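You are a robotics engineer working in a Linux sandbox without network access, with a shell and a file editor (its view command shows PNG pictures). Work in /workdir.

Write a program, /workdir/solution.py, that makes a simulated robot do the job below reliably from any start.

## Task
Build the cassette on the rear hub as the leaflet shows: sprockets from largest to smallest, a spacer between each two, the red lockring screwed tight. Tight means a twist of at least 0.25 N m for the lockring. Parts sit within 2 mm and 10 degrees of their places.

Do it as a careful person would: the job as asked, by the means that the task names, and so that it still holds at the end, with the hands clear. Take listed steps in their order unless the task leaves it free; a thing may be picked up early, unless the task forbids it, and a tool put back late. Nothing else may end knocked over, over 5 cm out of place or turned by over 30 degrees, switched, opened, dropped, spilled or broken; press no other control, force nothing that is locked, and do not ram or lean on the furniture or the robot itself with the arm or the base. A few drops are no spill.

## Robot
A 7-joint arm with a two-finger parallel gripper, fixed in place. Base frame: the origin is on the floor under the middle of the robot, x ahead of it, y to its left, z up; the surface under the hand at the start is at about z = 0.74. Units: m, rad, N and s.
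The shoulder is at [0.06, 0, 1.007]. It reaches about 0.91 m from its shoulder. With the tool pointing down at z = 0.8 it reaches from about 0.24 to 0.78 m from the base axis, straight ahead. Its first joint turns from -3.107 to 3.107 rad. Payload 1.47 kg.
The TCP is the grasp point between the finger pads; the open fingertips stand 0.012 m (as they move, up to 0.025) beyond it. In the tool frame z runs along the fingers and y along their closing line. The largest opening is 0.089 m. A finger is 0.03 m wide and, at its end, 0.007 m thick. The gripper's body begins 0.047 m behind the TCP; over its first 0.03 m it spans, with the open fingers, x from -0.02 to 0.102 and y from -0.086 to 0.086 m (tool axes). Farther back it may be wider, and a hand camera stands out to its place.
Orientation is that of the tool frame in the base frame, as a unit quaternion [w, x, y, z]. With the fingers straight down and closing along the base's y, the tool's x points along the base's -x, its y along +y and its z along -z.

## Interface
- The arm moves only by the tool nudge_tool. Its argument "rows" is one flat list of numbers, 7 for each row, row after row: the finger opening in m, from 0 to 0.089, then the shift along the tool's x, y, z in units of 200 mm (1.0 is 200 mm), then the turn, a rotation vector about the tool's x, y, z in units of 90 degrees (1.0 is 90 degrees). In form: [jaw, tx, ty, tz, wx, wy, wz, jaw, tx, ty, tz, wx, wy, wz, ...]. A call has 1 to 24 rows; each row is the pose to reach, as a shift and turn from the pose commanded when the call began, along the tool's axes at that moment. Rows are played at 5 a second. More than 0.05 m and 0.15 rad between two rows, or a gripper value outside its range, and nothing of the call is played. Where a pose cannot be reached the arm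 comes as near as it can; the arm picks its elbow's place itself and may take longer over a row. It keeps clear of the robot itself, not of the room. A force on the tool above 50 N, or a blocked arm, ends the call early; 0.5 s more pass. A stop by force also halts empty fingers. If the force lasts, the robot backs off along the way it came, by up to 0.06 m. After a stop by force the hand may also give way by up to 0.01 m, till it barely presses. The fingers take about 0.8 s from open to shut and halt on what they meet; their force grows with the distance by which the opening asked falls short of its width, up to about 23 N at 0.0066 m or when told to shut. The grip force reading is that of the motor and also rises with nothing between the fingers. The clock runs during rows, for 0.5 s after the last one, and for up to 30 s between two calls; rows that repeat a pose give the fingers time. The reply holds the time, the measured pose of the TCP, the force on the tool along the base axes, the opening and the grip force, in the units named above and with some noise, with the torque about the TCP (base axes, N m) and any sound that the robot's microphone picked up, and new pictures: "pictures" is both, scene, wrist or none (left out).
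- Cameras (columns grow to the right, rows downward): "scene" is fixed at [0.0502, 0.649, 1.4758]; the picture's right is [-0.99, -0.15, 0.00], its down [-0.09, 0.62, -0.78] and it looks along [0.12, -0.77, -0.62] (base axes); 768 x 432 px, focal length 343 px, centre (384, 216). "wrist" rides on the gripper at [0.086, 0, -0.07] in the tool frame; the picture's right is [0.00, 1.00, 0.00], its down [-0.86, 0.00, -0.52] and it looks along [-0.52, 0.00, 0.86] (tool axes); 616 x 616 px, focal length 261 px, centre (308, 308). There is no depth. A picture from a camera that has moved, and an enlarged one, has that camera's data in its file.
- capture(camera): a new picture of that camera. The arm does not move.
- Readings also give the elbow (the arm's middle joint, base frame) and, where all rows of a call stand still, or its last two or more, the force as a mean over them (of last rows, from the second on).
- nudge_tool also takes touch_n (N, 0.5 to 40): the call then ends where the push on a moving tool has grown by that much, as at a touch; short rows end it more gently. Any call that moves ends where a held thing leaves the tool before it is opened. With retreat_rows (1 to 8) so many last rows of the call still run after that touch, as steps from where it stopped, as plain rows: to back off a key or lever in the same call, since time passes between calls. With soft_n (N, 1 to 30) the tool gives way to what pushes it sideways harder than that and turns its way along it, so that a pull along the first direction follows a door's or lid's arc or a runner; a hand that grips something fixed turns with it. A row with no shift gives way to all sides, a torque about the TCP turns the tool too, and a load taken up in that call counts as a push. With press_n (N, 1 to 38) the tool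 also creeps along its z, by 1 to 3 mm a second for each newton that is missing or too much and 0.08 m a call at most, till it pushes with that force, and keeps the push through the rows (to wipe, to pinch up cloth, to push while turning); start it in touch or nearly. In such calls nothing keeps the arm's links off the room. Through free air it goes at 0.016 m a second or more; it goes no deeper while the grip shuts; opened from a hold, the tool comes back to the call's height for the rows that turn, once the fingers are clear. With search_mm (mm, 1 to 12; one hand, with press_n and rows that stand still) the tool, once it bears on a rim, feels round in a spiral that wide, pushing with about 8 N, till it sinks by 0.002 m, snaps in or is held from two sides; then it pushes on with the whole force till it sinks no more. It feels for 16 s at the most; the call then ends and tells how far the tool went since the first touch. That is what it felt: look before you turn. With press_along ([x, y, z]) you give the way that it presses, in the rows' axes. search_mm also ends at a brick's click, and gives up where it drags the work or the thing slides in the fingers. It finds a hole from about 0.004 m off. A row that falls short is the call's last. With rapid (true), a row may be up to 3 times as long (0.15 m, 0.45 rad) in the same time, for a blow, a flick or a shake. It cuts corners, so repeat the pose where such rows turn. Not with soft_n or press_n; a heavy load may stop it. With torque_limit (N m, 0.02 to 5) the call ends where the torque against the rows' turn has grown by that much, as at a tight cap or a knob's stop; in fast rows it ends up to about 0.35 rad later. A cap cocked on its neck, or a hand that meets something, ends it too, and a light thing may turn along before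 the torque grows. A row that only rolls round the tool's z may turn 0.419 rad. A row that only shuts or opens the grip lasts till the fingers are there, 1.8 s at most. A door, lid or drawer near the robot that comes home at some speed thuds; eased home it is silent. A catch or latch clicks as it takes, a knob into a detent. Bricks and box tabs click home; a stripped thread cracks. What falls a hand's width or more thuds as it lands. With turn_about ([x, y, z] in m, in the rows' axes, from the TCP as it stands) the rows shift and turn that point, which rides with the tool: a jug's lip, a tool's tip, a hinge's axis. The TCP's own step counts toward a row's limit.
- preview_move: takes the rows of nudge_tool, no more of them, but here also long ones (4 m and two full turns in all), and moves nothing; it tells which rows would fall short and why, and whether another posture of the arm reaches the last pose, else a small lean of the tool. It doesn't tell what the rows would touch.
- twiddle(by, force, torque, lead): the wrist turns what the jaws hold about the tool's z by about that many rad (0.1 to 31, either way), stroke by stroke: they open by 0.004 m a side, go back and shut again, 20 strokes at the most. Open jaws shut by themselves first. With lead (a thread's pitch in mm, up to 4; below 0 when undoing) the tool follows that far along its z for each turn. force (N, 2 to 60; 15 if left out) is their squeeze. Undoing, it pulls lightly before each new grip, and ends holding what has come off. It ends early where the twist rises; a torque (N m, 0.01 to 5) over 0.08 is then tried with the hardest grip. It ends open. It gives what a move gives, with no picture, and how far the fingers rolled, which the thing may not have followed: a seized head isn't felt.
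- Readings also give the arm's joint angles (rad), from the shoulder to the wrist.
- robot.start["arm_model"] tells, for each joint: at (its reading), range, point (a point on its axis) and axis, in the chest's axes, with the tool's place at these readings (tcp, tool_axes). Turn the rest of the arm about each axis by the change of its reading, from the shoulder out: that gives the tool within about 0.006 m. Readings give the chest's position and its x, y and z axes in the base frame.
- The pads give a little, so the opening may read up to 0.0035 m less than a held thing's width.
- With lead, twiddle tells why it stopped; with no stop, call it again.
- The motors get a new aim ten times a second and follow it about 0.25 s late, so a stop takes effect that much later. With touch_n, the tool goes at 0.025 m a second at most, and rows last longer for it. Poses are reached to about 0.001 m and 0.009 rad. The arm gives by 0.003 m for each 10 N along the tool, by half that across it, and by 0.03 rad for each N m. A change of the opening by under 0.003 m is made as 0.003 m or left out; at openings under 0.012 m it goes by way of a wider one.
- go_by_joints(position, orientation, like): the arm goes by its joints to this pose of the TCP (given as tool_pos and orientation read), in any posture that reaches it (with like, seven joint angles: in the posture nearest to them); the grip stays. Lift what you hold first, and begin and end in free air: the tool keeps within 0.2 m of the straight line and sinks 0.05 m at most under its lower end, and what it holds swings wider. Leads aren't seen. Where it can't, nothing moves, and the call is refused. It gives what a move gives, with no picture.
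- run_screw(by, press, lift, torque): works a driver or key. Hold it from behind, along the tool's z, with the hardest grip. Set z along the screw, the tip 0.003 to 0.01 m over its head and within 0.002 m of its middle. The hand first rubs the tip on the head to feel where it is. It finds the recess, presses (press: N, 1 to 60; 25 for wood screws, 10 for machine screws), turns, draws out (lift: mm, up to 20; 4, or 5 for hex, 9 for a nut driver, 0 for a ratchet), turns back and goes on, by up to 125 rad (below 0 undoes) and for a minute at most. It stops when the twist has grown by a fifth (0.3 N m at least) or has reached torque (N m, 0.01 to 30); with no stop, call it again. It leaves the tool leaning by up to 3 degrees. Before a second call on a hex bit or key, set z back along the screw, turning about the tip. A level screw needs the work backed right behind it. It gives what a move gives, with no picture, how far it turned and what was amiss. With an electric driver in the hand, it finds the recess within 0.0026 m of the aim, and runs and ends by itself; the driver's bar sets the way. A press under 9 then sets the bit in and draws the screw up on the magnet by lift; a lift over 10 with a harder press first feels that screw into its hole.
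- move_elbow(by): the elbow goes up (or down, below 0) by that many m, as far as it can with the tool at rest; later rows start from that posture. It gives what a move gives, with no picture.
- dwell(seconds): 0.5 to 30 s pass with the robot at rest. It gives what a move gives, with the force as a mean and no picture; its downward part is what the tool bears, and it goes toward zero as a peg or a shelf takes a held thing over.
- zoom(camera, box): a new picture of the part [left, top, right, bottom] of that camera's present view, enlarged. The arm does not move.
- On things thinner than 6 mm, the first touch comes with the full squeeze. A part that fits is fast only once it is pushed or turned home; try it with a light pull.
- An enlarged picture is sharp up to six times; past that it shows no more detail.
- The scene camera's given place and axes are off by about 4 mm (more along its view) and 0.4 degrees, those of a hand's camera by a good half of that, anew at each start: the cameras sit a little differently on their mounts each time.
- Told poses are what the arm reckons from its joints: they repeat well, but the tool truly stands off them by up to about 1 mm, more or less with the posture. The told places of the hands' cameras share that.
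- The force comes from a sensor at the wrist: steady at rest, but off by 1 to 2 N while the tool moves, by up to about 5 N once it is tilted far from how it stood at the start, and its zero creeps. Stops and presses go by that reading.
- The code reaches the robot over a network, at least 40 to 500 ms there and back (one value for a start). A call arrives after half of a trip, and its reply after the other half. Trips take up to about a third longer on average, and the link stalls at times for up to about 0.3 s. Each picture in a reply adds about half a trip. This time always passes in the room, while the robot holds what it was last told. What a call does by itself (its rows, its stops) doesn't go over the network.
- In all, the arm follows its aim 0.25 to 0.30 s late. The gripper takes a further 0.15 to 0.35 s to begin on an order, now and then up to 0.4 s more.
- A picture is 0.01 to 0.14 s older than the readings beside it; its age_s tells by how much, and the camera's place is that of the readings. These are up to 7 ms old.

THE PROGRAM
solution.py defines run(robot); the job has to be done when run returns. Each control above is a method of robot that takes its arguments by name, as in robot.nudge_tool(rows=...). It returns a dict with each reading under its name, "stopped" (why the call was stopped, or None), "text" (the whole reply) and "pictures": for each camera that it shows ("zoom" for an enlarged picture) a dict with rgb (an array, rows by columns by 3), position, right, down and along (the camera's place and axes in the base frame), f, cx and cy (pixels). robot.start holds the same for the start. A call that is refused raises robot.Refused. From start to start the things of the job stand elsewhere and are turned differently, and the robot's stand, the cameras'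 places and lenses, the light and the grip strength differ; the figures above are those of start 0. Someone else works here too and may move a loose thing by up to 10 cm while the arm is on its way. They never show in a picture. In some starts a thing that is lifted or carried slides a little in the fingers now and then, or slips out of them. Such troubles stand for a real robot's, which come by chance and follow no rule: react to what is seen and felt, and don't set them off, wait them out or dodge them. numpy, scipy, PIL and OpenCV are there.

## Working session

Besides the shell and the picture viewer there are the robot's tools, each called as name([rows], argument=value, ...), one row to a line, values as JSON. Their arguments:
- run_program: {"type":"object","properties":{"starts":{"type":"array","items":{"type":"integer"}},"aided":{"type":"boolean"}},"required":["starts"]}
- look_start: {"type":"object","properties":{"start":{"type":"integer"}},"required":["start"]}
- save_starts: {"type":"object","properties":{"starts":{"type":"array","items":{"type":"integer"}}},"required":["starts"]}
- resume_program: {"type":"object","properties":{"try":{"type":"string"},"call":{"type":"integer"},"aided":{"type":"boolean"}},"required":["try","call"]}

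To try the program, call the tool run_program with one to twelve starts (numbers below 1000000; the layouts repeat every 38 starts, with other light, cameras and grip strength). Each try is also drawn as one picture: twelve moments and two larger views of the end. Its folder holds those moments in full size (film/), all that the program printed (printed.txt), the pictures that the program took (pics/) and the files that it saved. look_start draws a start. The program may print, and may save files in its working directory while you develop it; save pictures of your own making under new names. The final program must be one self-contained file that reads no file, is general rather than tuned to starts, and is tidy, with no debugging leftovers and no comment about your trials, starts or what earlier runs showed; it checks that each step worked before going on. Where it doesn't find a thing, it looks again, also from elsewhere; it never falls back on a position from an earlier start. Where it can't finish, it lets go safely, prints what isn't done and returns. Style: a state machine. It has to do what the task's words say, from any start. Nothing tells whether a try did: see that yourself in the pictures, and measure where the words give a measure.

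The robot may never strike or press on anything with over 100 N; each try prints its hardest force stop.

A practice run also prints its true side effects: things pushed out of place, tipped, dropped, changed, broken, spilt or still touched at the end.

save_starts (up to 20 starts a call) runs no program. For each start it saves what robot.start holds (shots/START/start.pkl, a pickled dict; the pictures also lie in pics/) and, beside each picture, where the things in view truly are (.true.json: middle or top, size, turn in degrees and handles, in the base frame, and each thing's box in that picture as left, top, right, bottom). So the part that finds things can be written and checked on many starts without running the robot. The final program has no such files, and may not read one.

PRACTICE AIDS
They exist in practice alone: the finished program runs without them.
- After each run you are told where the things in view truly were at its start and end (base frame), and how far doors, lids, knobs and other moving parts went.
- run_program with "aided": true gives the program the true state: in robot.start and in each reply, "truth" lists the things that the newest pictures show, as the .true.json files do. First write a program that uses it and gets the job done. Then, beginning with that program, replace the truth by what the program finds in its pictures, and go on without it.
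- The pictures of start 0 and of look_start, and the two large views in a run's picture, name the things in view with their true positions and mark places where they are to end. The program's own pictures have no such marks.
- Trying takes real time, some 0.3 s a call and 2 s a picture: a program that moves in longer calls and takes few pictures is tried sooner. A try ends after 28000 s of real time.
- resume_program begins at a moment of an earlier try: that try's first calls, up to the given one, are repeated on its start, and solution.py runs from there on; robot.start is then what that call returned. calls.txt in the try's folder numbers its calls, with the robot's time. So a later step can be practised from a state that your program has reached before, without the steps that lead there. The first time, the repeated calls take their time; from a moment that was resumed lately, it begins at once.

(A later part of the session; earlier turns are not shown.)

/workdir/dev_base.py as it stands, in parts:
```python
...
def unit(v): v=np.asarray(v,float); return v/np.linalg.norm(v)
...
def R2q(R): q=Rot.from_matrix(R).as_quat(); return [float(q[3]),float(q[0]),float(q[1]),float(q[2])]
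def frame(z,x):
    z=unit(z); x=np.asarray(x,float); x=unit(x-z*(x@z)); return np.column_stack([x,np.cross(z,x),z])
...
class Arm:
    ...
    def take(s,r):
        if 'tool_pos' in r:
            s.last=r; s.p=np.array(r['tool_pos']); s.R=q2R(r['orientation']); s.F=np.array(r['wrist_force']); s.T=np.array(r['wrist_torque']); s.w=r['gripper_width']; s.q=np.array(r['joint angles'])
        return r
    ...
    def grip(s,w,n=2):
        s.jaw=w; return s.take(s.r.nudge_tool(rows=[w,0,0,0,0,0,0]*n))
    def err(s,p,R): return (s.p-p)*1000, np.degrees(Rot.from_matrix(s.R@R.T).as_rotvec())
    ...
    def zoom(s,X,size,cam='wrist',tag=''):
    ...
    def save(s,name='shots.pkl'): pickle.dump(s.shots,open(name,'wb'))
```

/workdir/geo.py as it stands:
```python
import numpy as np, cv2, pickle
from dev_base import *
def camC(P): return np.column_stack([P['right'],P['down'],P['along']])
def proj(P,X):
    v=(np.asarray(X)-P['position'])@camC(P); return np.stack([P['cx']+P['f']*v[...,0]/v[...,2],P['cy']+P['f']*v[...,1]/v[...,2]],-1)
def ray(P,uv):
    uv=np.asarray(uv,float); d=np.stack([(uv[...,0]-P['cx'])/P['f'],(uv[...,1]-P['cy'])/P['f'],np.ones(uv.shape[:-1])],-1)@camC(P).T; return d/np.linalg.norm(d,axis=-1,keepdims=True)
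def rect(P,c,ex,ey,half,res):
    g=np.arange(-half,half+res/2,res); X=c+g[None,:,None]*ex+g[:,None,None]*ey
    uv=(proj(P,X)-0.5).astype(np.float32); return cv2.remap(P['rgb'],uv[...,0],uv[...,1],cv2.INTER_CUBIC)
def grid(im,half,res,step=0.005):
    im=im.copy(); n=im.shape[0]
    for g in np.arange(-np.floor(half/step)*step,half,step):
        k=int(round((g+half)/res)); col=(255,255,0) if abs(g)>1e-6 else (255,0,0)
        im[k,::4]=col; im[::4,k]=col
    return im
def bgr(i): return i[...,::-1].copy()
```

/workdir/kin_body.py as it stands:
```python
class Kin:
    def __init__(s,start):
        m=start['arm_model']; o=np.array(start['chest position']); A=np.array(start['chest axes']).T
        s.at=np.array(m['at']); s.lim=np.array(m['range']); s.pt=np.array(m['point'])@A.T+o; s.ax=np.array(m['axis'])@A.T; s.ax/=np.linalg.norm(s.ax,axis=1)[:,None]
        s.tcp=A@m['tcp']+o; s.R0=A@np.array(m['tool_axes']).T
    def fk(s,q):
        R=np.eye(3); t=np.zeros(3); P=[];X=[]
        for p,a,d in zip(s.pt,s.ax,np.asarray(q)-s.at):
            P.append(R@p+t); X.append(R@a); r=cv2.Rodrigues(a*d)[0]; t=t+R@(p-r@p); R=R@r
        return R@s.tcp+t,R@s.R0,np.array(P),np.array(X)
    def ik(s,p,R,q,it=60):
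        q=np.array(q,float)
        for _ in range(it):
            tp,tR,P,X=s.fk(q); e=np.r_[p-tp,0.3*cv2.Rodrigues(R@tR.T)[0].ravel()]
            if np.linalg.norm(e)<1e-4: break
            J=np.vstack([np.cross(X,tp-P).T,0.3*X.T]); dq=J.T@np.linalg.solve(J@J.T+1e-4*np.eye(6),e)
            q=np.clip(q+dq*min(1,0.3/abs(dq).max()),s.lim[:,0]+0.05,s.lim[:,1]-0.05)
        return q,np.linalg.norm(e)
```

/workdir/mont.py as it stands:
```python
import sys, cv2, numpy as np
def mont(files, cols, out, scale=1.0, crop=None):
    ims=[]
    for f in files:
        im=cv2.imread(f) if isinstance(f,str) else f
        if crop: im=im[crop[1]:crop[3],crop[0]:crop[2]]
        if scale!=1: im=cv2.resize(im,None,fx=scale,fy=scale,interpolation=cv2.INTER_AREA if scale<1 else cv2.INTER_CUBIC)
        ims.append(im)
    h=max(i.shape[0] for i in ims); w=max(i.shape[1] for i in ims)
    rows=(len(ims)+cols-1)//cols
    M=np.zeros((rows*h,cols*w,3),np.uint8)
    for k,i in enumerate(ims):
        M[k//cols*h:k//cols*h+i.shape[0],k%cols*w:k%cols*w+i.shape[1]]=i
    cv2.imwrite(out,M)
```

resume_program(try="006_start0", call=18)

```text
start 0: the program ran to its end; ended at 87 s after 44 calls; force stops 0; side effects: cs cog28 is still touched; picture: runs/007_start0/film.png
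truly, at the start (base frame, m): twenty-eight tooth sprocket middle [0.709, 0.019, 0.806], turned -72.0 degrees; sprocket spacer middle [0.586, -0.303, 0.759], turned -125.0 degrees; twenty-four tooth sprocket middle [0.67, 0.138, 0.798], turned -72.0 degrees; sprocket spacer middle [0.543, -0.365, 0.759], turned -125.0 degrees; twenty-one tooth sprocket middle [0.623, 0.122, 0.793], turned -72.0 degrees; sprocket spacer middle [0.499, -0.426, 0.759], turned -125.0 degrees; eighteen tooth sprocket middle [0.663, 0.003, 0.787], turned -72.0 degrees; sprocket spacer middle [0.648, -0.347, 0.759], turned -125.0 degrees; sixteen tooth sprocket middle [0.617, -0.012, 0.783], turned -71.0 degrees; sprocket spacer middle [0.605, -0.409, 0.759], turned -125.0 degrees; fourteen tooth sprocket middle [0.577, 0.107, 0.779], turned -71.0 degrees; lockring middle [0.561, -0.47, 0.761], turned -125.0 degrees
truly, at the end (base frame, m): twenty-eight tooth sprocket middle [0.66, -0.2, 0.88], turned 150.0 degrees; sprocket spacer middle [0.586, -0.303, 0.759], turned -125.0 degrees; twenty-four tooth sprocket middle [0.669, 0.137, 0.798], turned -72.0 degrees; sprocket spacer middle [0.543, -0.365, 0.759], turned -125.0 degrees; twenty-one tooth sprocket middle [0.622, 0.122, 0.793], turned -72.0 degrees; sprocket spacer middle [0.499, -0.426, 0.759], turned -125.0 degrees; eighteen tooth sprocket middle [0.663, 0.003, 0.787], turned -72.0 degrees; sixteen tooth sprocket middle [0.615, -0.012, 0.783], turned -72.0 degrees; fourteen tooth sprocket middle [0.576, 0.107, 0.779], turned -72.0 degrees; lockring middle [0.561, -0.47, 0.761], turned -125.0 degrees; spacer board middle [0.574, -0.387, 0.748], turned -125.0 degrees; leaflet middle [0.877, -0.244, 0.873], turned -93.0 degrees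; sprocket rack middle [0.644, 0.06, 0.751], turned -72.0 degrees
 [-0.787  0.815 -0.031  1.567  1.497  1.665  2.325] None
62.5 [-0.2 -0.  30.9] [-0.3  0.1  0.3] [0.14, -1.58, -0.99] [-0.15  0.04  0.15] [-0.787  0.815 -0.031  1.567  1.497  1.665  2.325] None
63.9 [-0.3  0.1 31. ] [ 0.1  0.3 -0. ] [0.0, -1.59, -1.2] [-0.12  0.02  0.16] [-0.787  0.81  -0.03   1.578  1.504  1.66   2.327] None
65.7 [-0.2 -0.  25.8] [ 0.1  0.3 -0. ] [-0.01, -1.54, -1.01] [-0.15  0.05  0.13] [-0.787  0.82  -0.03   1.574  1.504  1.66   2.32 ] None
67.1 [-0.1  0.1 20.7] [ 0.1  0.3 -0. ] [-0.13, -1.62, -0.99] [-0.15  0.05  0.13] [-0.789  0.833 -0.03   1.569  1.504  1.658  2.313] None
68.5 [-0.2 -0.  16.1] [ 0.1  0.3 -0. ] [-0.06, -1.41, -0.91] [-0.18  0.06  0.13] [-0.789  0.841 -0.028  1.567  1.504  1.658  2.307] None
69.8 [-0.4  0.1 11. ] [ 0.1  0.3 -0. ] [-0.04, -1.61, -1.01] [-0.16  0.05  0.13] [-0.789  0.852 -0.028  1.562  1.503  1.658  2.3  ] None
71.2 [-0.2 -0.   9.6] [ 0.1  0.3 -0. ] [-0.19, -1.6, -0.8] [-0.17  0.06  0.13] [-0.789  0.855 -0.028  1.56   1.503  1.658  2.299] None
72.7 [-0.1 -0.1  8.1] [ 0.1  0.3 -0. ] [-0.07, -1.54, -0.85] [-0.18  0.06  0.15] [-0.789  0.859 -0.028  1.559  1.503  1.656  2.297] None
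74.1 [-0.2 -0.1  6.1] [ 0.1  0.3 -0. ] [-0.14, -1.5, -0.98] [-0.15  0.04  0.13] [-0.789  0.864 -0.028  1.557  1.503  1.656  2.293] None
75.4 [-0.2  0.2  5. ] [ 0.2  0.3 -0. ] [0.13, -1.51, -0.62] [-0.16  0.05  0.17] [-0.789  0.866 -0.028  1.555  1.503  1.656  2.292] None
76.8 [0.  0.3 3.5] [ 0.1  0.2 -0.1] [0.69, -1.4, -0.83] [-0.14  0.03  0.16] [-0.789  0.869 -0.028  1.555  1.503  1.656  2.29 ] None
78.2 [ 0.1 -0.   2.1] [ 0.1  0.2 -0.1] [0.19, -1.53, -0.94] [-0.16  0.05  0.17] [-0.789  0.873 -0.026  1.552  1.503  1.656  2.288] None
79.5 [0.1 0.2 0.6] [ 0.1  0.2 -0.1] [-0.06, -1.7, -1.0] [-0.14  0.05  0.17] [-0.789  0.876 -0.026  1.552  1.503  1.656  2.288] None
80.9 [ 0.3  0.1 -1. ] [ 0.2  0.3 -0. ] [-0.04, -1.76, -0.88] [-0.16  0.05  0.18] [-0.789  0.88  -0.026  1.548  1.503  1.655  2.285] None
82.3 [ 0.3 -0.1 -2.3] [ 0.2  0.3 -0. ] [0.08, -1.76, -0.96] [-0.16  0.06  0.19] [-0.789  0.883 -0.026  1.548  1.503  1.655  2.285] None
83.7 [ 0.  -0.  -3.9] [ 0.1  0.2 -0.1] [0.01, -1.58, -0.93] [-0.17  0.06  0.17] [-0.789  0.887 -0.026  1.546  1.503  1.655  2.281] None
85.1 [ 0.1  0.2 -5.6] [ 0.1  0.2 -0.1] [0.02, -1.65, -0.82] [-0.18  0.07  0.15] [-0.789  0.89  -0.026  1.545  1.503  1.655  2.279] None
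86.5 [ 0.3  0.1 -7.1] [ 0.1  0.2 -0.1] [0.13, -1.85, -0.84] [-0.16  0.05  0.19] [-0.789  0.894 -0.026  1.543  1.503  1.655  2.278] None
```

```bash
cd /workdir; head -27 runs/007_start0/printed.txt | cut -c1-150; python3 -c "
from mont import *
import glob
F=sorted(glob.glob('runs/007_start0/pics/*zoom.png'))[-2:]
g=lambda f:cv2.rotate((255*(cv2.imread(f)/255.)**0.6).astype(np.uint8),cv2.ROTATE_90_COUNTERCLOCKWISE)
mont([g(f) for f in F],2,'v/m1.png',1.2)
"
```

```text
30.3 [ 0.2  0.2 31.2] [-0.1 -0.1 -0. ] [0.11, -1.49, -1.02] [-0.14  0.03  0.15] [-0.787  0.81  -0.03   1.578  1.506  1.662  2.32 ] None
31.7 [ 0.2  0.2 31.2] [-0.1 -0.1 -0. ] [0.1, -1.49, -1.03] [-0.15  0.04  0.14] [-0.787  0.81  -0.03   1.578  1.506  1.662  2.32 ] None
33.1 [ 0.2  0.2 31.2] [-0.1 -0.1 -0. ] [0.09, -1.47, -1.04] [-0.14  0.04  0.14] [-0.787  0.81  -0.03   1.578  1.506  1.662  2.32 ] None
34.5 [ 0.2  0.2 30.8] [-0.1 -0.1 -0. ] [0.08, -1.51, -1.03] [-0.15  0.04  0.16] [-0.787  0.812 -0.03   1.576  1.506  1.662  2.32 ] None
36.0 [ 0.2  0.2 30.9] [-0.1 -0.1 -0. ] [0.09, -1.51, -1.04] [-0.14  0.03  0.14] [-0.787  0.812 -0.03   1.576  1.506  1.662  2.32 ] None
37.4 [ 1.1  0.3 30.3] [-0.1 -0.1 -0. ] [0.03, -1.51, -1.03] [-0.15  0.04  0.14] [-0.787  0.813 -0.03   1.574  1.506  1.66   2.321] None
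38.7 [ 1.1  0.3 30.4] [-0.1 -0.1 -0. ] [-0.01, -1.47, -0.99] [-0.14  0.03  0.13] [-0.787  0.813 -0.03   1.574  1.506  1.66   2.321] None
40.1 [ 1.1  0.3 30.4] [-0.1 -0.1 -0. ] [-0.05, -1.45, -0.99] [-0.15  0.05  0.14] [-0.787  0.813 -0.03   1.574  1.506  1.66   2.321] None
41.5 [ 1.1  0.3 30.4] [-0.1 -0.1 -0. ] [-0.06, -1.45, -0.98] [-0.16  0.05  0.13] [-0.787  0.813 -0.03   1.574  1.506  1.66   2.321] None
42.9 [ 1.1  0.3 30.4] [-0.1 -0.1 -0. ] [0.0, -1.47, -1.0] [-0.15  0.05  0.13] [-0.787  0.813 -0.03   1.574  1.506  1.66   2.321] None
44.3 [ 1.1  0.3 30.4] [-0.1 -0.1 -0. ] [-0.03, -1.47, -1.01] [-0.15  0.04  0.14] [-0.787  0.813 -0.03   1.574  1.506  1.66   2.321] None
45.7 [ 1.1  0.3 30.4] [-0.1 -0.1 -0. ] [-0.06, -1.47, -0.99] [-0.15  0.04  0.14] [-0.787  0.813 -0.03   1.574  1.506  1.66   2.321] None
47.1 [ 1.1  0.3 30.4] [-0.1 -0.1 -0. ] [-0.08, -1.43, -1.0] [-0.15  0.04  0.13] [-0.787  0.813 -0.03   1.574  1.506  1.66   2.321] None
48.5 [ 0.   0.1 31.1] [-0.1 -0.1 -0. ] [-0.05, -1.38, -1.06] [-0.14  0.04  0.11] [-0.787  0.81  -0.03   1.578  1.506  1.662  2.32 ] None
49.8 [ 0.   0.1 30.8] [-0.1 -0.1 -0. ] [-0.05, -1.39, -1.07] [-0.14  0.04  0.11] [-0.787  0.81  -0.03   1.576  1.506  1.662  2.32 ] None
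51.2 [ 0.   0.1 30.8] [-0.1 -0.1 -0. ] [-0.03, -1.39, -1.07] [-0.14  0.03  0.13] [-0.787  0.812 -0.03   1.576  1.506  1.662  2.32 ] None
52.7 [ 0.  -0.1 30.6] [-0.1 -0.   0.4] [0.04, -1.44, -1.21] [-0.13  0.03  0.15] [-0.787  0.817 -0.03   1.566  1.499  1.667  2.325] None
54.0 [ 0.  -0.1 30.7] [-0.1  0.   0.5] [0.04, -1.46, -1.21] [-0.13  0.02  0.13] [-0.787  0.817 -0.03   1.566  1.499  1.667  2.325] None
55.4 [ 0.  -0.1 30.7] [-0.1  0.   0.5] [0.0, -1.49, -1.23] [-0.13  0.03  0.16] [-0.787  0.817 -0.03   1.566  1.499  1.667  2.325] None
56.8 [ 0.  -0.  30.9] [-0.2  0.1  1. ] [-0.09, -1.43, -1.16] [-0.12  0.02  0.14] [-0.787  0.822 -0.031  1.555  1.492  1.672  2.33 ] None
58.2 [ 0.  -0.  30.9] [-0.3  0.   0.9] [-0.09, -1.52, -1.15] [-0.13  0.03  0.12] [-0.787  0.822 -0.031  1.555  1.492  1.672  2.33 ] None
59.6 [-0.2 -0.1 31. ] [-0.3  0.1  0.3] [0.07, -1.59, -1.05] [-0.14  0.03  0.16] [-0.787  0.813 -0.031  1.567  1.497  1.665  2.325] None
61.1 [-0.2 -0.  30.9] [-0.3  0.1  0.3] [0.1, -1.54, -1.0] [-0.15  0.04  0.16] [-0.787  0.815 -0.031  1.567  1.497  1.665  2.325] None
62.5 [-0.2 -0.  30.9] [-0.3  0.1  0.3] [0.14, -1.58, -0.99] [-0.15  0.04  0.15] [-0.787  0.815 -0.031  1.567  1.497  1.665  2.325] None
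63.9 [-0.3  0.1 31. ] [ 0.1  0.3 -0. ] [0.0, -1.59, -1.2] [-0.12  0.02  0.16] [-0.787  0.81  -0.03   1.578  1.504  1.66   2.327] None
65.7 [-0.2 -0.  25.8] [ 0.1  0.3 -0. ] [-0.01, -1.54, -1.01] [-0.15  0.05  0.13] [-0.787  0.82  -0.03   1.574  1.504  1.66   2.32 ] None
67.1 [-0.1  0.1 20.7] [ 0.1  0.3 -0. ] [-0.13, -1.62, -0.99] [-0.15  0.05  0.13] [-0.789  0.833 -0.03   1.569  1.504  1.658  2.313] None
```

View /workdir/v/m1.png

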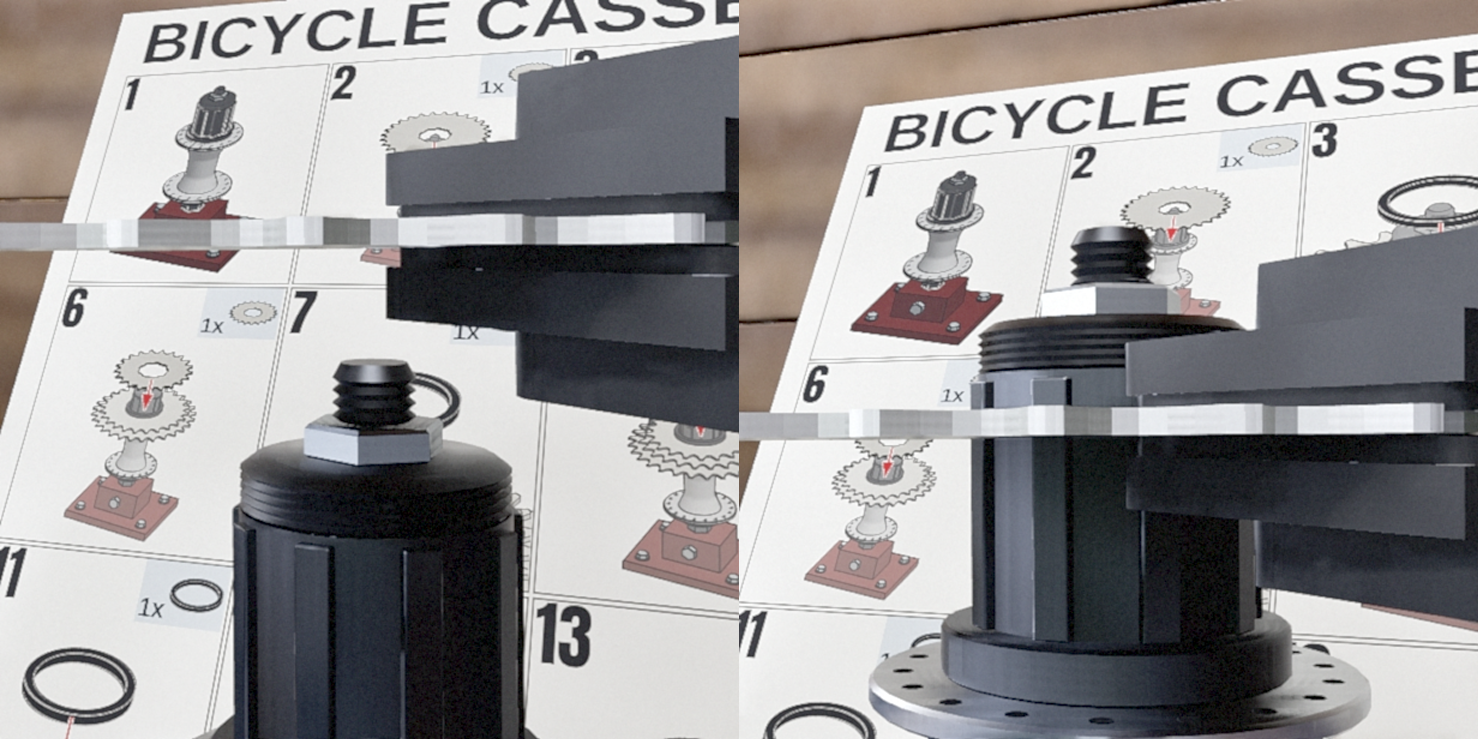

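```bash
cd /workdir
cat > dev2.py <<'E'
def az(d): return np.array([np.cos(np.radians(d)),np.sin(np.radians(d)),0])
UP=np.array([0,0,1.])
class Arm2(Arm):
    def __init__(s,robot):
        Arm.__init__(s,robot); s.cp=s.p.copy(); s.cR=s.R.copy(); s.K=None
    def go(s,p,R=None,step=0.04,astep=0.14,hold=0,**kw):
        R=s.cR if R is None else R; p=np.asarray(p,float)
        while True:
            d=s.cR.T@(p-s.cp); w=Rot.from_matrix(s.cR.T@R).as_rotvec()
            n=max(1,int(np.ceil(max(np.linalg.norm(d)/step,np.linalg.norm(w)/astep)))); m=min(n,24-hold)
            rows=[[s.jaw,*(d*k/n/0.2),*(w*k/n/(np.pi/2))] for k in range(1,m+1)]; rows+=[rows[-1]]*hold
            r=s.take(s.r.nudge_tool(rows=[float(v) for row in rows for v in row],**kw))
            s.M=np.array(r.get('mean force',r['wrist_force']))
            if r['stopped'] or 'press_n' in kw or 'soft_n' in kw:
                s.cp=s.p.copy(); s.cR=s.R.copy(); return r
            s.cp=s.cp+s.cR@d*m/n; s.cR=s.cR@Rot.from_rotvec(w*m/n).as_matrix()
            if m==n: return r
    def goj(s,p,R,like):
        q,e=s.K.ik(p,R,like)
        r=s.take(s.r.go_by_joints(position=[float(v) for v in p],orientation=R2q(R),like=[float(v) for v in q])); s.cp=np.array(p,float); s.cR=R; return r
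E
cat > exp.py <<'E'
def run(robot):
    a=Arm2(robot); a.jaw=0
    hub=np.array([0.660,-0.200,0.888])
    def pose(d,ang,h):
        z=az(50+ang); y=UP; return hub+d-z*0.0455+UP*h,np.column_stack([np.cross(y,z),y,z])
    a.go(*pose(0,0,0.02),hold=2); p,R=pose(0,0,0.02); a.cp=a.p.copy(); a.cR=a.R.copy(); a.go(*pose(0,0,0.015),hold=2); F0=a.M; T0=a.T
    for dz,dx,ang in ((0,0.6,0),(0,1.2,0),(0,2.5,0),(-1.2,0,0),(1.2,0,0),(0,0,3),(0,0,6),(0,0,12),(0,0,20)):
        d=(az(50)*dz+az(140)*dx)*1e-3; print('---',dz,dx,ang)
        a.go(*pose(d,ang,0.012))
        for h in (8,6.5,5,3.5,2,0.5,-1,-2.5):
            a.go(*pose(d,ang,h*1e-3),hold=2); p,R=pose(0,0,0); e=a.err(p,R); B=np.array([az(50),az(140),UP])
            c=a.p+a.R[:,2]*0.0455-hub
            print(h,np.round(B@c*1000,1),np.round(B@e[1],1),np.round(B@(a.M-F0),1),np.round(B@(a.T-T0),2))
            if (a.M-F0)[2]>5: break
        a.go(*pose(d,ang,0.012))
E
cat dev_base.py kin_body.py dev2.py exp.py > solution.py
```

```text
(no output)
```

resume_program(try="006_start0", call=18)

```text
start 0: the program ran to its end; ended at 142 s after 86 calls; force stops 0; side effects: cs cog28 is still touched; picture: runs/008_start0/film.png
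truly, at the start (base frame, m): twenty-eight tooth sprocket middle [0.709, 0.019, 0.806], turned -72.0 degrees; sprocket spacer middle [0.586, -0.303, 0.759], turned -125.0 degrees; twenty-four tooth sprocket middle [0.67, 0.138, 0.798], turned -72.0 degrees; sprocket spacer middle [0.543, -0.365, 0.759], turned -125.0 degrees; twenty-one tooth sprocket middle [0.623, 0.122, 0.793], turned -72.0 degrees; sprocket spacer middle [0.499, -0.426, 0.759], turned -125.0 degrees; eighteen tooth sprocket middle [0.663, 0.003, 0.787], turned -72.0 degrees; sprocket spacer middle [0.648, -0.347, 0.759], turned -125.0 degrees; sixteen tooth sprocket middle [0.617, -0.012, 0.783], turned -71.0 degrees; sprocket spacer middle [0.605, -0.409, 0.759], turned -125.0 degrees; fourteen tooth sprocket middle [0.577, 0.107, 0.779], turned -71.0 degrees; lockring middle [0.561, -0.47, 0.761], turned -125.0 degrees
truly, at the end (base frame, m): twenty-eight tooth sprocket middle [0.66, -0.201, 0.9], turned 169.0 degrees; sprocket spacer middle [0.586, -0.303, 0.759], turned -125.0 degrees; twenty-four tooth sprocket middle [0.669, 0.137, 0.798], turned -72.0 degrees; sprocket spacer middle [0.543, -0.365, 0.759], turned -125.0 degrees; twenty-one tooth sprocket middle [0.622, 0.122, 0.793], turned -72.0 degrees; sprocket spacer middle [0.499, -0.426, 0.759], turned -125.0 degrees; eighteen tooth sprocket middle [0.663, 0.003, 0.787], turned -72.0 degrees; sprocket spacer middle [0.648, -0.347, 0.759], turned -125.0 degrees; sixteen tooth sprocket middle [0.615, -0.012, 0.783], turned -72.0 degrees; sprocket spacer middle [0.605, -0.409, 0.759], turned -125.0 degrees; fourteen tooth sprocket middle [0.576, 0.107, 0.779], turned -72.0 degrees; lockring middle [0.561, -0.47, 0.761], turned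 -125.0 degrees; spacer board middle [0.574, -0.387, 0.748], turned -125.0 degrees; leaflet middle [0.877, -0.244, 0.873], turned -93.0 degrees; sprocket rack middle [0.644, 0.06, 0.751], turned -72.0 degrees
 -0.  -0.5] [ 0.1  0.1 -0. ] [-0.3  0.3  0.3] [-0.    0.04 -0.02]
-2.5 [ 0.8 -0.2 -2. ] [ 0.1  0.1 -0. ] [-0.2  0.3  0.2] [ 0.    0.03 -0.03]
--- 0 0 3
8 [ 0.4 -0.3  8.5] [0.3 0.  2.9] [-0.2  0.1  0.1] [-0.01  0.01 -0.01]
6.5 [ 0.4 -0.3  7.3] [0.3 0.  2.9] [-0.2  0.2  0. ] [ 0.    0.   -0.01]
5 [ 0.1 -0.5  5.2] [0.3 0.  2.9] [-0.3  0.2  0.1] [-0.   -0.01 -0.01]
3.5 [ 0.2 -0.2  4.5] [ 0.5 -0.1  3. ] [-0.1  0.8  0.6] [ 0.01 -0.02  0.  ]
2 [ 0.3 -0.3  2.1] [0.4 0.1 3. ] [-0.1  1.   0.3] [-0.    0.04 -0.06]
0.5 [ 0.4 -0.2  0.5] [0.4 0.1 3. ] [-0.2  0.6  0.3] [-0.01  0.02 -0.03]
-1 [ 0.6 -0.3 -0.7] [0.4 0.1 3. ] [-0.2  0.4  0.2] [-0.01  0.04  0.  ]
-2.5 [ 0.7  0.  -1.9] [0.4 0.1 3. ] [-0.2  0.7  0.4] [ 0.    0.   -0.01]
--- 0 0 6
8 [0.4 0.1 8.7] [ 0.1 -0.1  5.9] [-0.3  0.3  0.1] [-0.03  0.02 -0.03]
6.5 [ 0.3 -0.1  7.2] [ 0.1 -0.1  5.9] [-0.3  0.3  0.3] [-0.02  0.04 -0.05]
5 [-0.  -0.   5.6] [ 0.1 -0.1  5.9] [-0.1  0.4  0.3] [-0.02  0.04 -0.04]
3.5 [ 0.3 -0.1  4.3] [ 0.1 -0.1  5.9] [-0.3  0.4  0.1] [-0.02  0.02 -0.06]
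2 [ 0.2 -0.1  2.9] [ 0.1 -0.1  5.9] [-0.1  0.5  0.1] [-0.03  0.02 -0.06]
0.5 [ 0.1 -0.2  1.2] [ 0.1 -0.1  5.9] [-0.1  0.5  0.3] [-0.02  0.02 -0.05]
-1 [ 0.1 -0.1 -0.2] [ 0.1 -0.1  5.9] [-0.1  0.7  0.2] [-0.02  0.02 -0.1 ]
-2.5 [ 0.3  0.1 -0.6] [ 0.1 -0.3  5.9] [-0.4  1.3  2.9] [ 0.03 -0.08 -0.09]
--- 0 0 12
8 [-0.1 -0.1  8. ] [ 0.   0.1 11.8] [-0.2  0.3  0.2] [-0.02  0.01 -0.07]
6.5 [-0.1 -0.2  6.6] [ 0.   0.1 11.8] [-0.   0.3  0.1] [-0.03  0.02 -0.07]
5 [-0.2 -0.4  5.5] [ 0.   0.1 11.8] [-0.1  0.5  0.1] [-0.02 -0.01 -0.09]
3.5 [0.  0.  4.4] [ 0.1  0.  11.9] [0.4 0.9 1.1] [-0.   -0.04 -0.07]
2 [ 0.1 -0.1  2.5] [ 0.   0.1 11.8] [0.3 0.7 0.4] [-0.03  0.02 -0.07]
0.5 [ 0.1 -0.2  0.9] [ 0.   0.1 11.8] [-0.2  0.4  0.2] [-0.03  0.   -0.05]
-1 [ 0.3 -0.2 -0.1] [ 0.1  0.  11.8] [-0.3  0.5  1.3] [-0.02 -0.03 -0.05]
-2.5 [ 0.2 -0.1 -0.5] [ 0.1 -0.1 11.9] [-0.8  0.8  4.5] [ 0.08 -0.11 -0.01]
--- 0 0 20
8 [-0.6 -0.4  8.2] [ 0.2 -0.  20.1] [0.2 0.4 0.2] [-0.03  0.01 -0.08]
6.5 [-0.6 -0.1  6.7] [ 0.2 -0.  20.1] [0.1 0.3 0.2] [-0.03  0.01 -0.07]
5 [-0.4 -0.3  5.6] [ 0.2 -0.  20.1] [0.1 0.4 0.2] [-0.04  0.02 -0.08]
3.5 [-0.1 -0.3  4.7] [ 0.2 -0.2 20.1] [0.5 0.6 1.1] [-0.   -0.06 -0.07]
2 [0.2 0.1 2.1] [ 0.3  0.  20.2] [0.9 1.5 0. ] [-0.05  0.03 -0.07]
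0.5 [0.3 0.1 0.8] [ 0.2 -0.  20.1] [0.3 1.2 0.4] [-0.04 -0.   -0.09]
-1 [ 0.3  0.2 -0.1] [ 0.2 -0.2 20. ] [-0.1  0.6  0.9] [-0.03 -0.03 -0.11]
-2.5 [ 0.3  0.3 -0.4] [ 0.3 -0.3 20.1] [0.2 1.2 3.5] [ 0.06 -0.1  -0.06]
```

```bash
cd /workdir; cat $(ls -d runs/* | tail -1)/printed.txt | head -48
```

```text
--- 0 0.6 0
8 [-0.4  0.1  8.5] [ 0.1  0.1 -0. ] [-0.   0.2  0.1] [ 0.01  0.01 -0.01]
6.5 [-0.4  0.1  7.1] [ 0.1  0.1 -0. ] [-0.   0.1  0.2] [0.   0.01 0.01]
5 [-0.4  0.   5.5] [ 0.1  0.1 -0. ] [-0.1  0.2  0.3] [ 0.    0.03 -0.03]
3.5 [0.  0.1 4.6] [ 0.1 -0.   0.1] [ 0.5 -0.2  1.2] [-0.01 -0.02 -0.03]
2 [ 0.2 -0.1  1.8] [0.2 0.2 0.1] [0.5 0.  0.4] [-0.    0.04 -0.03]
0.5 [0.3 0.1 1.4] [ 0.1 -0.1 -0.1] [ 1.7 -1.2  0.9] [-0.01 -0.03 -0.07]
-1 [ 0.2 -0.  -0.3] [ 0.1  0.1 -0. ] [ 0.6 -0.3  0.2] [0.   0.04 0.  ]
-2.5 [ 0.5 -0.1 -1.6] [ 0.2  0.1 -0.2] [ 1.6 -1.6  0.2] [ 0.    0.04 -0.11]
--- 0 1.2 0
8 [-0.5  1.3  8.3] [0.2 0.2 0.1] [-0.1  0.2  0.3] [-0.    0.04  0.  ]
6.5 [-0.7  1.1  6.8] [0.  0.1 0.1] [-0.1  0.3  0.2] [ 0.    0.01 -0.03]
5 [-0.4  0.9  5.8] [ 0.1 -0.   0.1] [-0.   0.1  0.4] [-0.01 -0.01 -0.02]
3.5 [-0.2  0.3  4.3] [ 0.1 -0.1 -0.1] [ 0.3 -0.7  1.7] [-0.04 -0.08 -0.06]
2 [0.3 0.2 2.1] [ 0.2  0.1 -0.2] [ 1.3 -1.8  1.2] [-0.02 -0.04 -0.14]
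0.5 [0.2 0.2 0.6] [ 0.2  0.1 -0.2] [ 1.6 -2.6  1. ] [-0.02 -0.03 -0.16]
-1 [ 0.4  0.2 -0.7] [ 0.2  0.1 -0.2] [ 1.8 -2.6  0.9] [-0.01 -0.03 -0.16]
-2.5 [ 0.2  0.2 -2. ] [ 0.2  0.1 -0.2] [ 1.9 -2.5  0.9] [-0.01 -0.05 -0.16]
--- 0 2.5 0
8 [-0.3  2.3  8.5] [ 0.1  0.1 -0. ] [-0.2  0.1  0.2] [-0.01  0.02  0.  ]
6.5 [-0.4  2.4  6.8] [ 0.1  0.1 -0. ] [-0.2  0.3  0.2] [-0.01  0.02 -0.02]
5 [-0.4  2.2  6.1] [ 0.2 -0.  -0. ] [-0.2  0.3  0.9] [-0.01 -0.03 -0.01]
3.5 [-0.4  2.2  5.5] [ 0.  -0.3  0.1] [-0.5  0.5  3.9] [-0.06 -0.17  0.  ]
2 [-0.4  2.2  5.5] [-0.2 -0.6  0.1] [-1.   1.2  6.2] [-0.09 -0.31  0.02]
--- -1.2 0 0
8 [-1.6 -0.7  8.2] [ 0.1  0.1 -0. ] [-0.   0.2  0.3] [-0.    0.04  0.  ]
6.5 [-1.5 -0.7  6.9] [ 0.1  0.1 -0. ] [-0.   0.3  0.2] [ 0.    0.01 -0.02]
5 [-1.5 -0.7  6. ] [ 0.  -0.1 -0. ] [-0.2  0.5  1.1] [ 0.   -0.04 -0.04]
3.5 [-1.5 -0.6  5.4] [ 0.1 -0.4  0.1] [-0.4  0.6  3.9] [ 0.02 -0.22  0.02]
2 [-1.4 -0.7  5.3] [ 0.1 -0.6  0.1] [-0.6  0.9  5. ] [ 0.02 -0.29  0.04]
--- 1.2 0 0
8 [1.1 0.2 8.3] [ 0.1  0.1 -0. ] [-0.1  0.2  0.1] [ 0.    0.   -0.01]
6.5 [1.4 0.3 7.1] [ 0.1  0.1 -0. ] [-0.1  0.2  0.1] [ 0.    0.01 -0.01]
5 [1.2 0.2 5.4] [ 0.1  0.1 -0. ] [-0.2  0.   0.2] [0.   0.03 0.02]
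3.5 [0.8 0.3 3.8] [0.2 0.2 0.1] [-0.3  0.   0.4] [-0.01  0.04  0.  ]
2 [0.9 0.  2.6] [ 0.1  0.1 -0. ] [-0.2  0.2  0.2] [ 0.    0.01 -0.01]
0.5 [1. 0. 1.] [0.2 0.2 0.1] [-0.1  0.3  0.1] [ 0.    0.   -0.03]
-1 [ 0.7 -0.  -0.5] [ 0.1  0.1 -0. ] [-0.3  0.3  0.3] [-0.    0.04 -0.02]
-2.5 [ 0.8 -0.2 -2. ] [ 0.1  0.1 -0. ] [-0.2  0.3  0.2] [ 0.    0.03 -0.03]
--- 0 0 3
8 [ 0.4 -0.3  8.5] [0.3 0.  2.9] [-0.2  0.1  0.1] [-0.01  0.01 -0.01]
6.5 [ 0.4 -0.3  7.3] [0.3 0.  2.9] [-0.2  0.2  0. ] [ 0.    0.   -0.01]
5 [ 0.1 -0.5  5.2] [0.3 0.  2.9] [-0.3  0.2  0.1] [-0.   -0.01 -0.01]
3.5 [ 0.2 -0.2  4.5] [ 0.5 -0.1  3. ] [-0.1  0.8  0.6] [ 0.01 -0.02  0.  ]
2 [ 0.3 -0.3  2.1] [0.4 0.1 3. ] [-0.1  1.   0.3] [-0.    0.04 -0.06]
0.5 [ 0.4 -0.2  0.5] [0.4 0.1 3. ] [-0.2  0.6  0.3] [-0.01  0.02 -0.03]
-1 [ 0.6 -0.3 -0.7] [0.4 0.1 3. ] [-0.2  0.4  0.2] [-0.01  0.04  0.  ]
-2.5 [ 0.7  0.  -1.9] [0.4 0.1 3. ] [-0.2  0.7  0.4] [ 0.    0.   -0.01]
```

```bash
cd /workdir
python3 -c "
from geo import *; from mont import mont
S=pickle.load(open('runs/006_start0/shots.pkl','rb'))
g=lambda im:(255*(im/255.)**0.5).astype(np.uint8)
P=S[5]; p,R=P['tool']
im=grid(g(rect(P,p+R@[0.015,0,-0.01],R[:,2],R[:,1],0.05,0.000125)),0.05,0.000125)
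S=pickle.load(open('runs/007_start0/shots.pkl','rb'))
P=S[1]; c=np.array([0.66,-0.2,0.885]); v=c-P['position']; v[2]=0; v=unit(v)
im2=grid(g(rect(P,c,np.array([v[1],-v[0],0]),np.array([0,0,-1.]),0.035,0.0000875)),0.035,0.0000875)
mont([bgr(im),bgr(im2)],2,'v/m1.png')
"
```

```text
(no output)
```

View /workdir/v/m1.png

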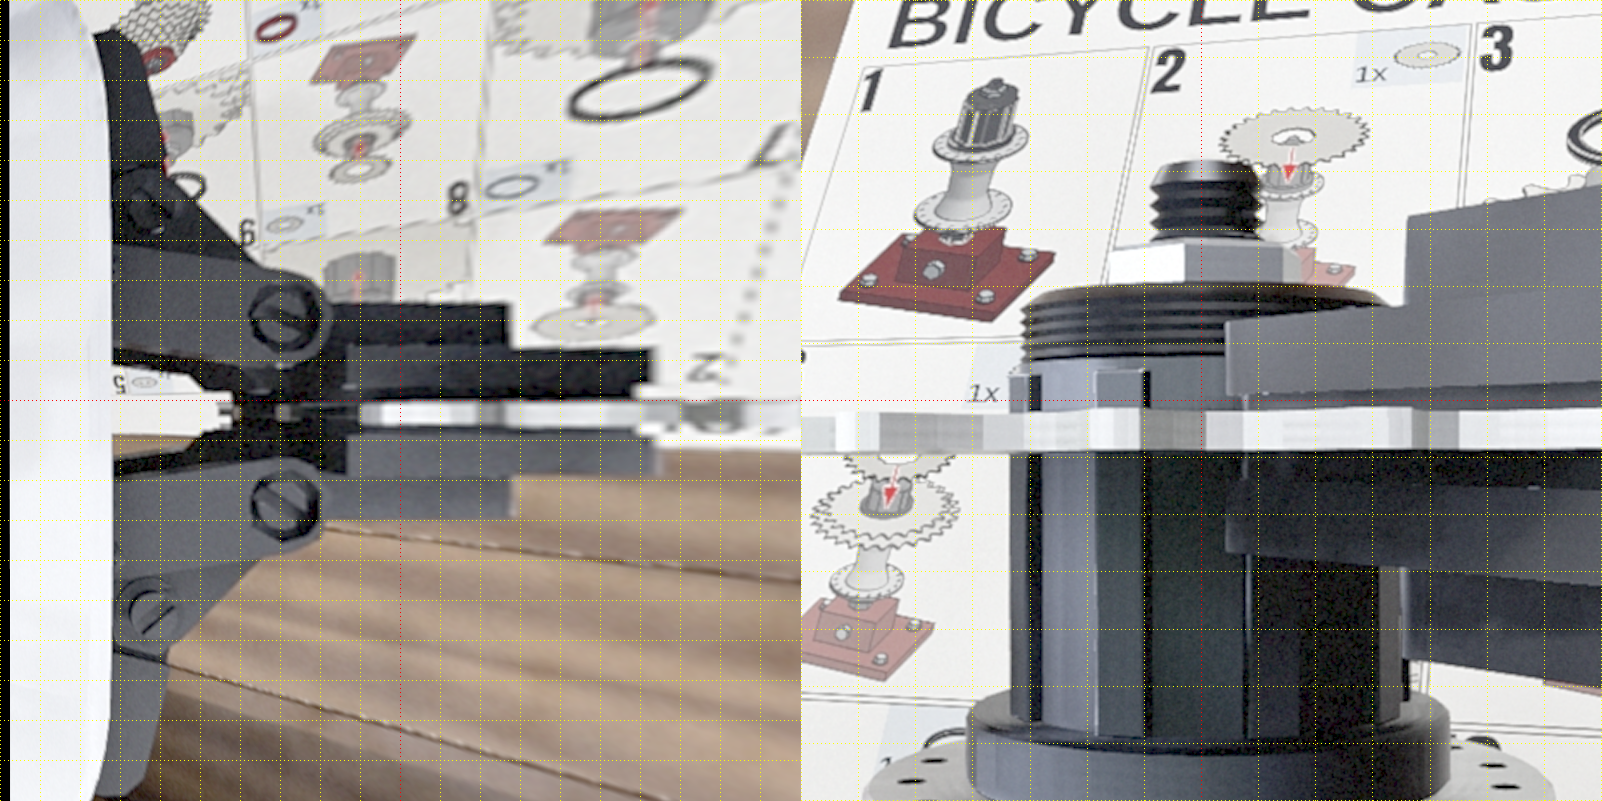

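```bash
cd /workdir
cat > exp.py <<'E'
def tip(w): return 0.012-0.04204+np.sqrt(0.055**2-(0.035465-(0.089-w)/2)**2)
def run(robot):
    a=Arm2(robot); a.scene=robot.start['pictures']['scene']; a.K=Kin(robot.start)
    hub=np.array([0.6602,-0.1998,0.0]); n=az(18.3)
    S={28:([0.709,0.019,0.806],0.030,-1.5),24:([0.67,0.138,0.798],0.030,-1.5),21:([0.623,0.122,0.793],0.028,-1),18:([0.663,0.003,0.787],0.027,-1),16:([0.617,-0.012,0.783],0.022,0),14:([0.577,0.107,0.779],0.021,0)}
    rings=[[0.586,-0.303],[0.543,-0.365],[0.499,-0.426],[0.648,-0.347],[0.605,-0.409],[0.561,-0.47]]
    first=True
    for k,(N,(c,r0,lean)) in enumerate(S.items()):
        c=np.array(c); R=frame(-UP,np.cross(n,UP)); L=r0+0.0244
        g=c+UP*L+n*lean*1e-3
        if first: a.goj(g+UP*0.12-n*0.05,R,[0,0.5,0,1.3,0,1.0,1.3]); first=False
        a.jaw=0.024; a.go(np.r_[g[:2],0.98],R); a.go(g+UP*0.04,R); a.go(g,R,step=0.015,hold=2); F0=a.M
        a.grip(0.0,1); print(N,'grip',a.w,a.F-F0)
        a.go(g+UP*0.035,R,step=0.01); a.go(np.r_[g[:2]-n[:2]*0.05,1.02],R)
        z=az(50); Rh=np.column_stack([np.cross(UP,z),UP,z]); ph=hub-z*L
        a.go(ph+UP*0.99,Rh); a.go(ph+UP*0.915,hold=2); F0=a.M; T0=a.T; a.zoom(hub+UP*0.9,0.13,tag=f'held{N}')
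        zend=[0.876,0.880,0.883,0.8865,0.892,0.8925][k]
        for h in [0.896,0.893,0.891,0.889,0.887,0.885,0.883,0.880,0.876]:
            h=max(h,zend); a.go(ph+UP*h,hold=2); B=np.array([z,np.cross(UP,z),UP])
            print(h,np.round(B@(a.p+a.R[:,2]*L-hub)*1000,1),np.round(B@(a.M-F0),1),np.round(B@(a.T-T0),2))
            if h==zend or (a.M-F0)[2]>5: break
        a.grip(0.012 if k<5 else 0.005,1); print('open',a.w,a.F-F0,a.last['t']); a.zoom(hub+UP*0.88,0.09,tag=f'open{N}')
        a.go(a.cp-z*0.04,step=0.008,hold=2); print('out',a.M-F0,a.last['text'].count('sound')); a.zoom(hub+UP*0.88,0.09,tag=f'out{N}')
        a.go(a.cp+UP*0.1)
        b=az(-35); R=frame(-UP,np.cross(b,UP)*-1); c=np.r_[rings[k],0.757]
        a.jaw=0.056; a.go(np.r_[c[:2],0.98],R); g=c+UP*(tip(0.042)-0.001); a.go(g+UP*0.03); a.go(g,step=0.01,hold=2); F0=a.M
        a.grip(0.0,1); print('ring',a.w,a.F-F0,a.q)
        a.go(np.r_[c[:2],0.97]); a.zoom(a.p+a.R[:,2]*0.02,0.07,tag='ring')
        a.go(hub+UP*0.97); off=tip(0.042)-0.001; a.go(hub+UP*(0.9+off),hold=2); F0=a.M; T0=a.T
        zend=0.862+0.0055*k
        for h in [0.895,0.893,0.891,0.889,0.887,0.885,0.88,0.875,0.87,0.865,0.86]:
            h=max(h,zend); a.go(hub+UP*(h+off),hold=2)
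            print(h,np.round((a.p+a.R[:,2]*off-hub)*1000,1),np.round((a.M-F0),1),np.round((a.T-T0),2))
            if h==zend or (a.M-F0)[2]>5: break
        if k==5: break
        a.go(a.cp-UP*0.004,touch_n=4,hold=0); print('touch',a.last['stopped'],(a.p[2]-off),a.F-F0)
        a.grip(0.056,1); a.go(hub+UP*0.98)
    a.zoom(hub+UP*0.89,0.08,tag='lock')
    a.save()
E
cat dev_base.py kin_body.py dev2.py exp.py > solution.py
```

```text
(no output)
```

run_program(starts=[0])

```text
start 0: the program ran to its end; ended at 340 s after 229 calls; force stops 5, the hardest at 55 N; side effects: none; picture: runs/009_start0/film.png
truly, at the start (base frame, m): twenty-eight tooth sprocket middle [0.709, 0.019, 0.806], turned -72.0 degrees; sprocket spacer middle [0.586, -0.303, 0.759], turned -125.0 degrees; twenty-four tooth sprocket middle [0.67, 0.138, 0.798], turned -72.0 degrees; sprocket spacer middle [0.543, -0.365, 0.759], turned -125.0 degrees; twenty-one tooth sprocket middle [0.623, 0.122, 0.793], turned -72.0 degrees; sprocket spacer middle [0.499, -0.426, 0.759], turned -125.0 degrees; eighteen tooth sprocket middle [0.663, 0.003, 0.787], turned -72.0 degrees; sprocket spacer middle [0.648, -0.347, 0.759], turned -125.0 degrees; sixteen tooth sprocket middle [0.617, -0.012, 0.783], turned -71.0 degrees; sprocket spacer middle [0.605, -0.409, 0.759], turned -125.0 degrees; fourteen tooth sprocket middle [0.577, 0.107, 0.779], turned -71.0 degrees; lockring middle [0.561, -0.47, 0.761], turned -125.0 degrees
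truly, at the end (base frame, m): twenty-eight tooth sprocket middle [0.66, -0.2, 0.859], turned 149.0 degrees; sprocket spacer middle [0.564, -0.337, 0.759], turned -127.0 degrees; twenty-four tooth sprocket middle [0.669, 0.137, 0.798], turned -73.0 degrees; sprocket spacer middle [0.519, -0.397, 0.759], turned -127.0 degrees; twenty-one tooth sprocket middle [0.622, 0.122, 0.793], turned -73.0 degrees; sprocket spacer middle [0.475, -0.458, 0.759], turned -128.0 degrees; eighteen tooth sprocket middle [0.662, 0.003, 0.787], turned -72.0 degrees; sprocket spacer middle [0.625, -0.383, 0.759], turned -127.0 degrees; sixteen tooth sprocket middle [0.614, -0.012, 0.783], turned -72.0 degrees; sprocket spacer middle [0.58, -0.443, 0.759], turned -127.0 degrees; fourteen tooth sprocket middle [0.576, 0.107, 0.779], turned -72.0 degrees; lockring middle [0.535, -0.503, 0.761], turned -127.0 degrees; sprocket rack middle [0.643, 0.06, 0.751], turned -72.0 degrees
   0.3] [0.03 0.01 0.  ]
0.891 [141.3  -7.8 947.3] [ 0.  -0.1  0.3] [0.05 0.   0.  ]
0.889 [142.9  -6.9 946.3] [0.  0.1 0.3] [ 0.03 -0.    0.01]
0.887 [143.1  -6.2 945.1] [-0.   0.2  0.4] [ 0.03 -0.    0.02]
0.8865 [143.9  -5.4 945. ] [-0.2  0.1  0.3] [ 0.02 -0.01  0.02]
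open 0.0119 [-0.2 -0.2  0.3] 215.2
out [ 0.04 -0.09  0.15] 0
ring 0.0 [-0.1  0.  -0.1] [ 0.066  1.04  -0.251  0.393  2.735 -1.129  2.972]
0.895 [  28.1  142.4 1112.4] [-0.2  0.1  0.2] [ 0.03 -0.01  0.02]
0.893 [  29.   141.1 1111.8] [-0.3  0.1  0.2] [ 0.02 -0.02  0.03]
0.891 [  29.6  140.1 1109.9] [-0.2  0.1  0.2] [0.04 0.02 0.01]
0.889 [  30.4  139.3 1109.3] [-0.3  0.1  0.2] [ 0.03 -0.01  0.03]
0.887 [  32.1  138.  1108.1] [-0.2  0.   0.4] [0.05 0.   0.02]
0.885 [  32.8  137.2 1106.4] [-0.3 -0.   0.2] [ 0.03 -0.03  0.04]
0.88 [  35.9  134.3 1102.9] [-0.3 -0.  -0.1] [ 0.   -0.03  0.02]
0.8785 [  36.   133.4 1102. ] [-0.5  0.   0.1] [ 0.   -0.04  0.04]
touch None 1.092357239499072 [-0.32 -0.11  0.22]
16 grip 0.0 [-0.1 -0.1  0.1]
0.896 [ 163.7  136.3 1097.2] [-0.3 -0.2  0.2] [-0.   -0.06  0.06]
0.893 [ 163.8  136.4 1097.3] [-0.5 -0.4  0.2] [ 0.01 -0.04  0.05]
0.892 [ 164.4  137.  1097.4] [-0.4 -0.3  0.2] [-0.01 -0.03  0.03]
open 0.0119 [-0.01 -0.54  0.2 ] 265.2
out [-0.11 -0.09  0.41] 0
ring 0.0 [-0.02 -0.14 -0.06] [ 0.15   0.983 -0.398  0.414  2.861 -1.168  2.958]
0.895 [   5.4  161.2 1146.1] [-0.1  0.2  0.1] [-0.02 -0.01  0.  ]
0.893 [   6.7  160.3 1145.2] [-0.3  0.3  0.2] [-0.01 -0.01  0.01]
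0.891 [   7.8  159.1 1143.4] [-0.1  0.1  0. ] [-0.02 -0.02  0.  ]
0.889 [   9.2  158.5 1142.4] [-0.4  0.2  0.1] [-0.03 -0.05  0.02]
0.887 [   9.4  156.8 1140.7] [-0.3  0.1  0.2] [ 0.   -0.03  0.02]
0.885 [  10.5  156.2 1139.6] [-0.2  0.   0. ] [ 0.   -0.01  0.01]
0.884 [  11.6  155.1 1138.7] [-0.3  0.1  0.2] [-0.01 -0.02  0.02]
touch None 1.128857239499072 [-0.35  0.08  0.08]
14 grip 0.0 [-0.12  0.08  0.05]
0.896 [ 164.   137.4 1103.8] [-0.  -0.1  0.2] [-0.01 -0.01  0.  ]
0.893 [ 166.2  139.6 1103.2] [-0.3 -0.3  0.1] [-0.   -0.04  0.04]
0.8925 [ 166.2  139.6 1103.2] [-0.4 -0.4  0.2] [ 0.01 -0.04  0.04]
open 0.0038 [ 0.04 -0.56  0.22] 315.3
out [-0.04 -0.3   0.44] 0
ring 0.0 [-0.1   0.01  0.12] [ 0.136  0.948 -0.333  0.44   2.8   -1.152  2.976]
0.895 [   5.8  157.  1158.5] [-0.1  0.1  0. ] [-0.01  0.02 -0.02]
0.893 [   5.9  155.9 1156.8] [-0.2  0.2 -0. ] [-0.02  0.   -0.01]
0.891 [   7.1  155.  1156. ] [-0.   0.3  0.1] [-0.02  0.   -0.02]
0.8895 [   8.3  154.3 1154.9] [-0.2  0.1  0.2] [0.   0.01 0.01]
```

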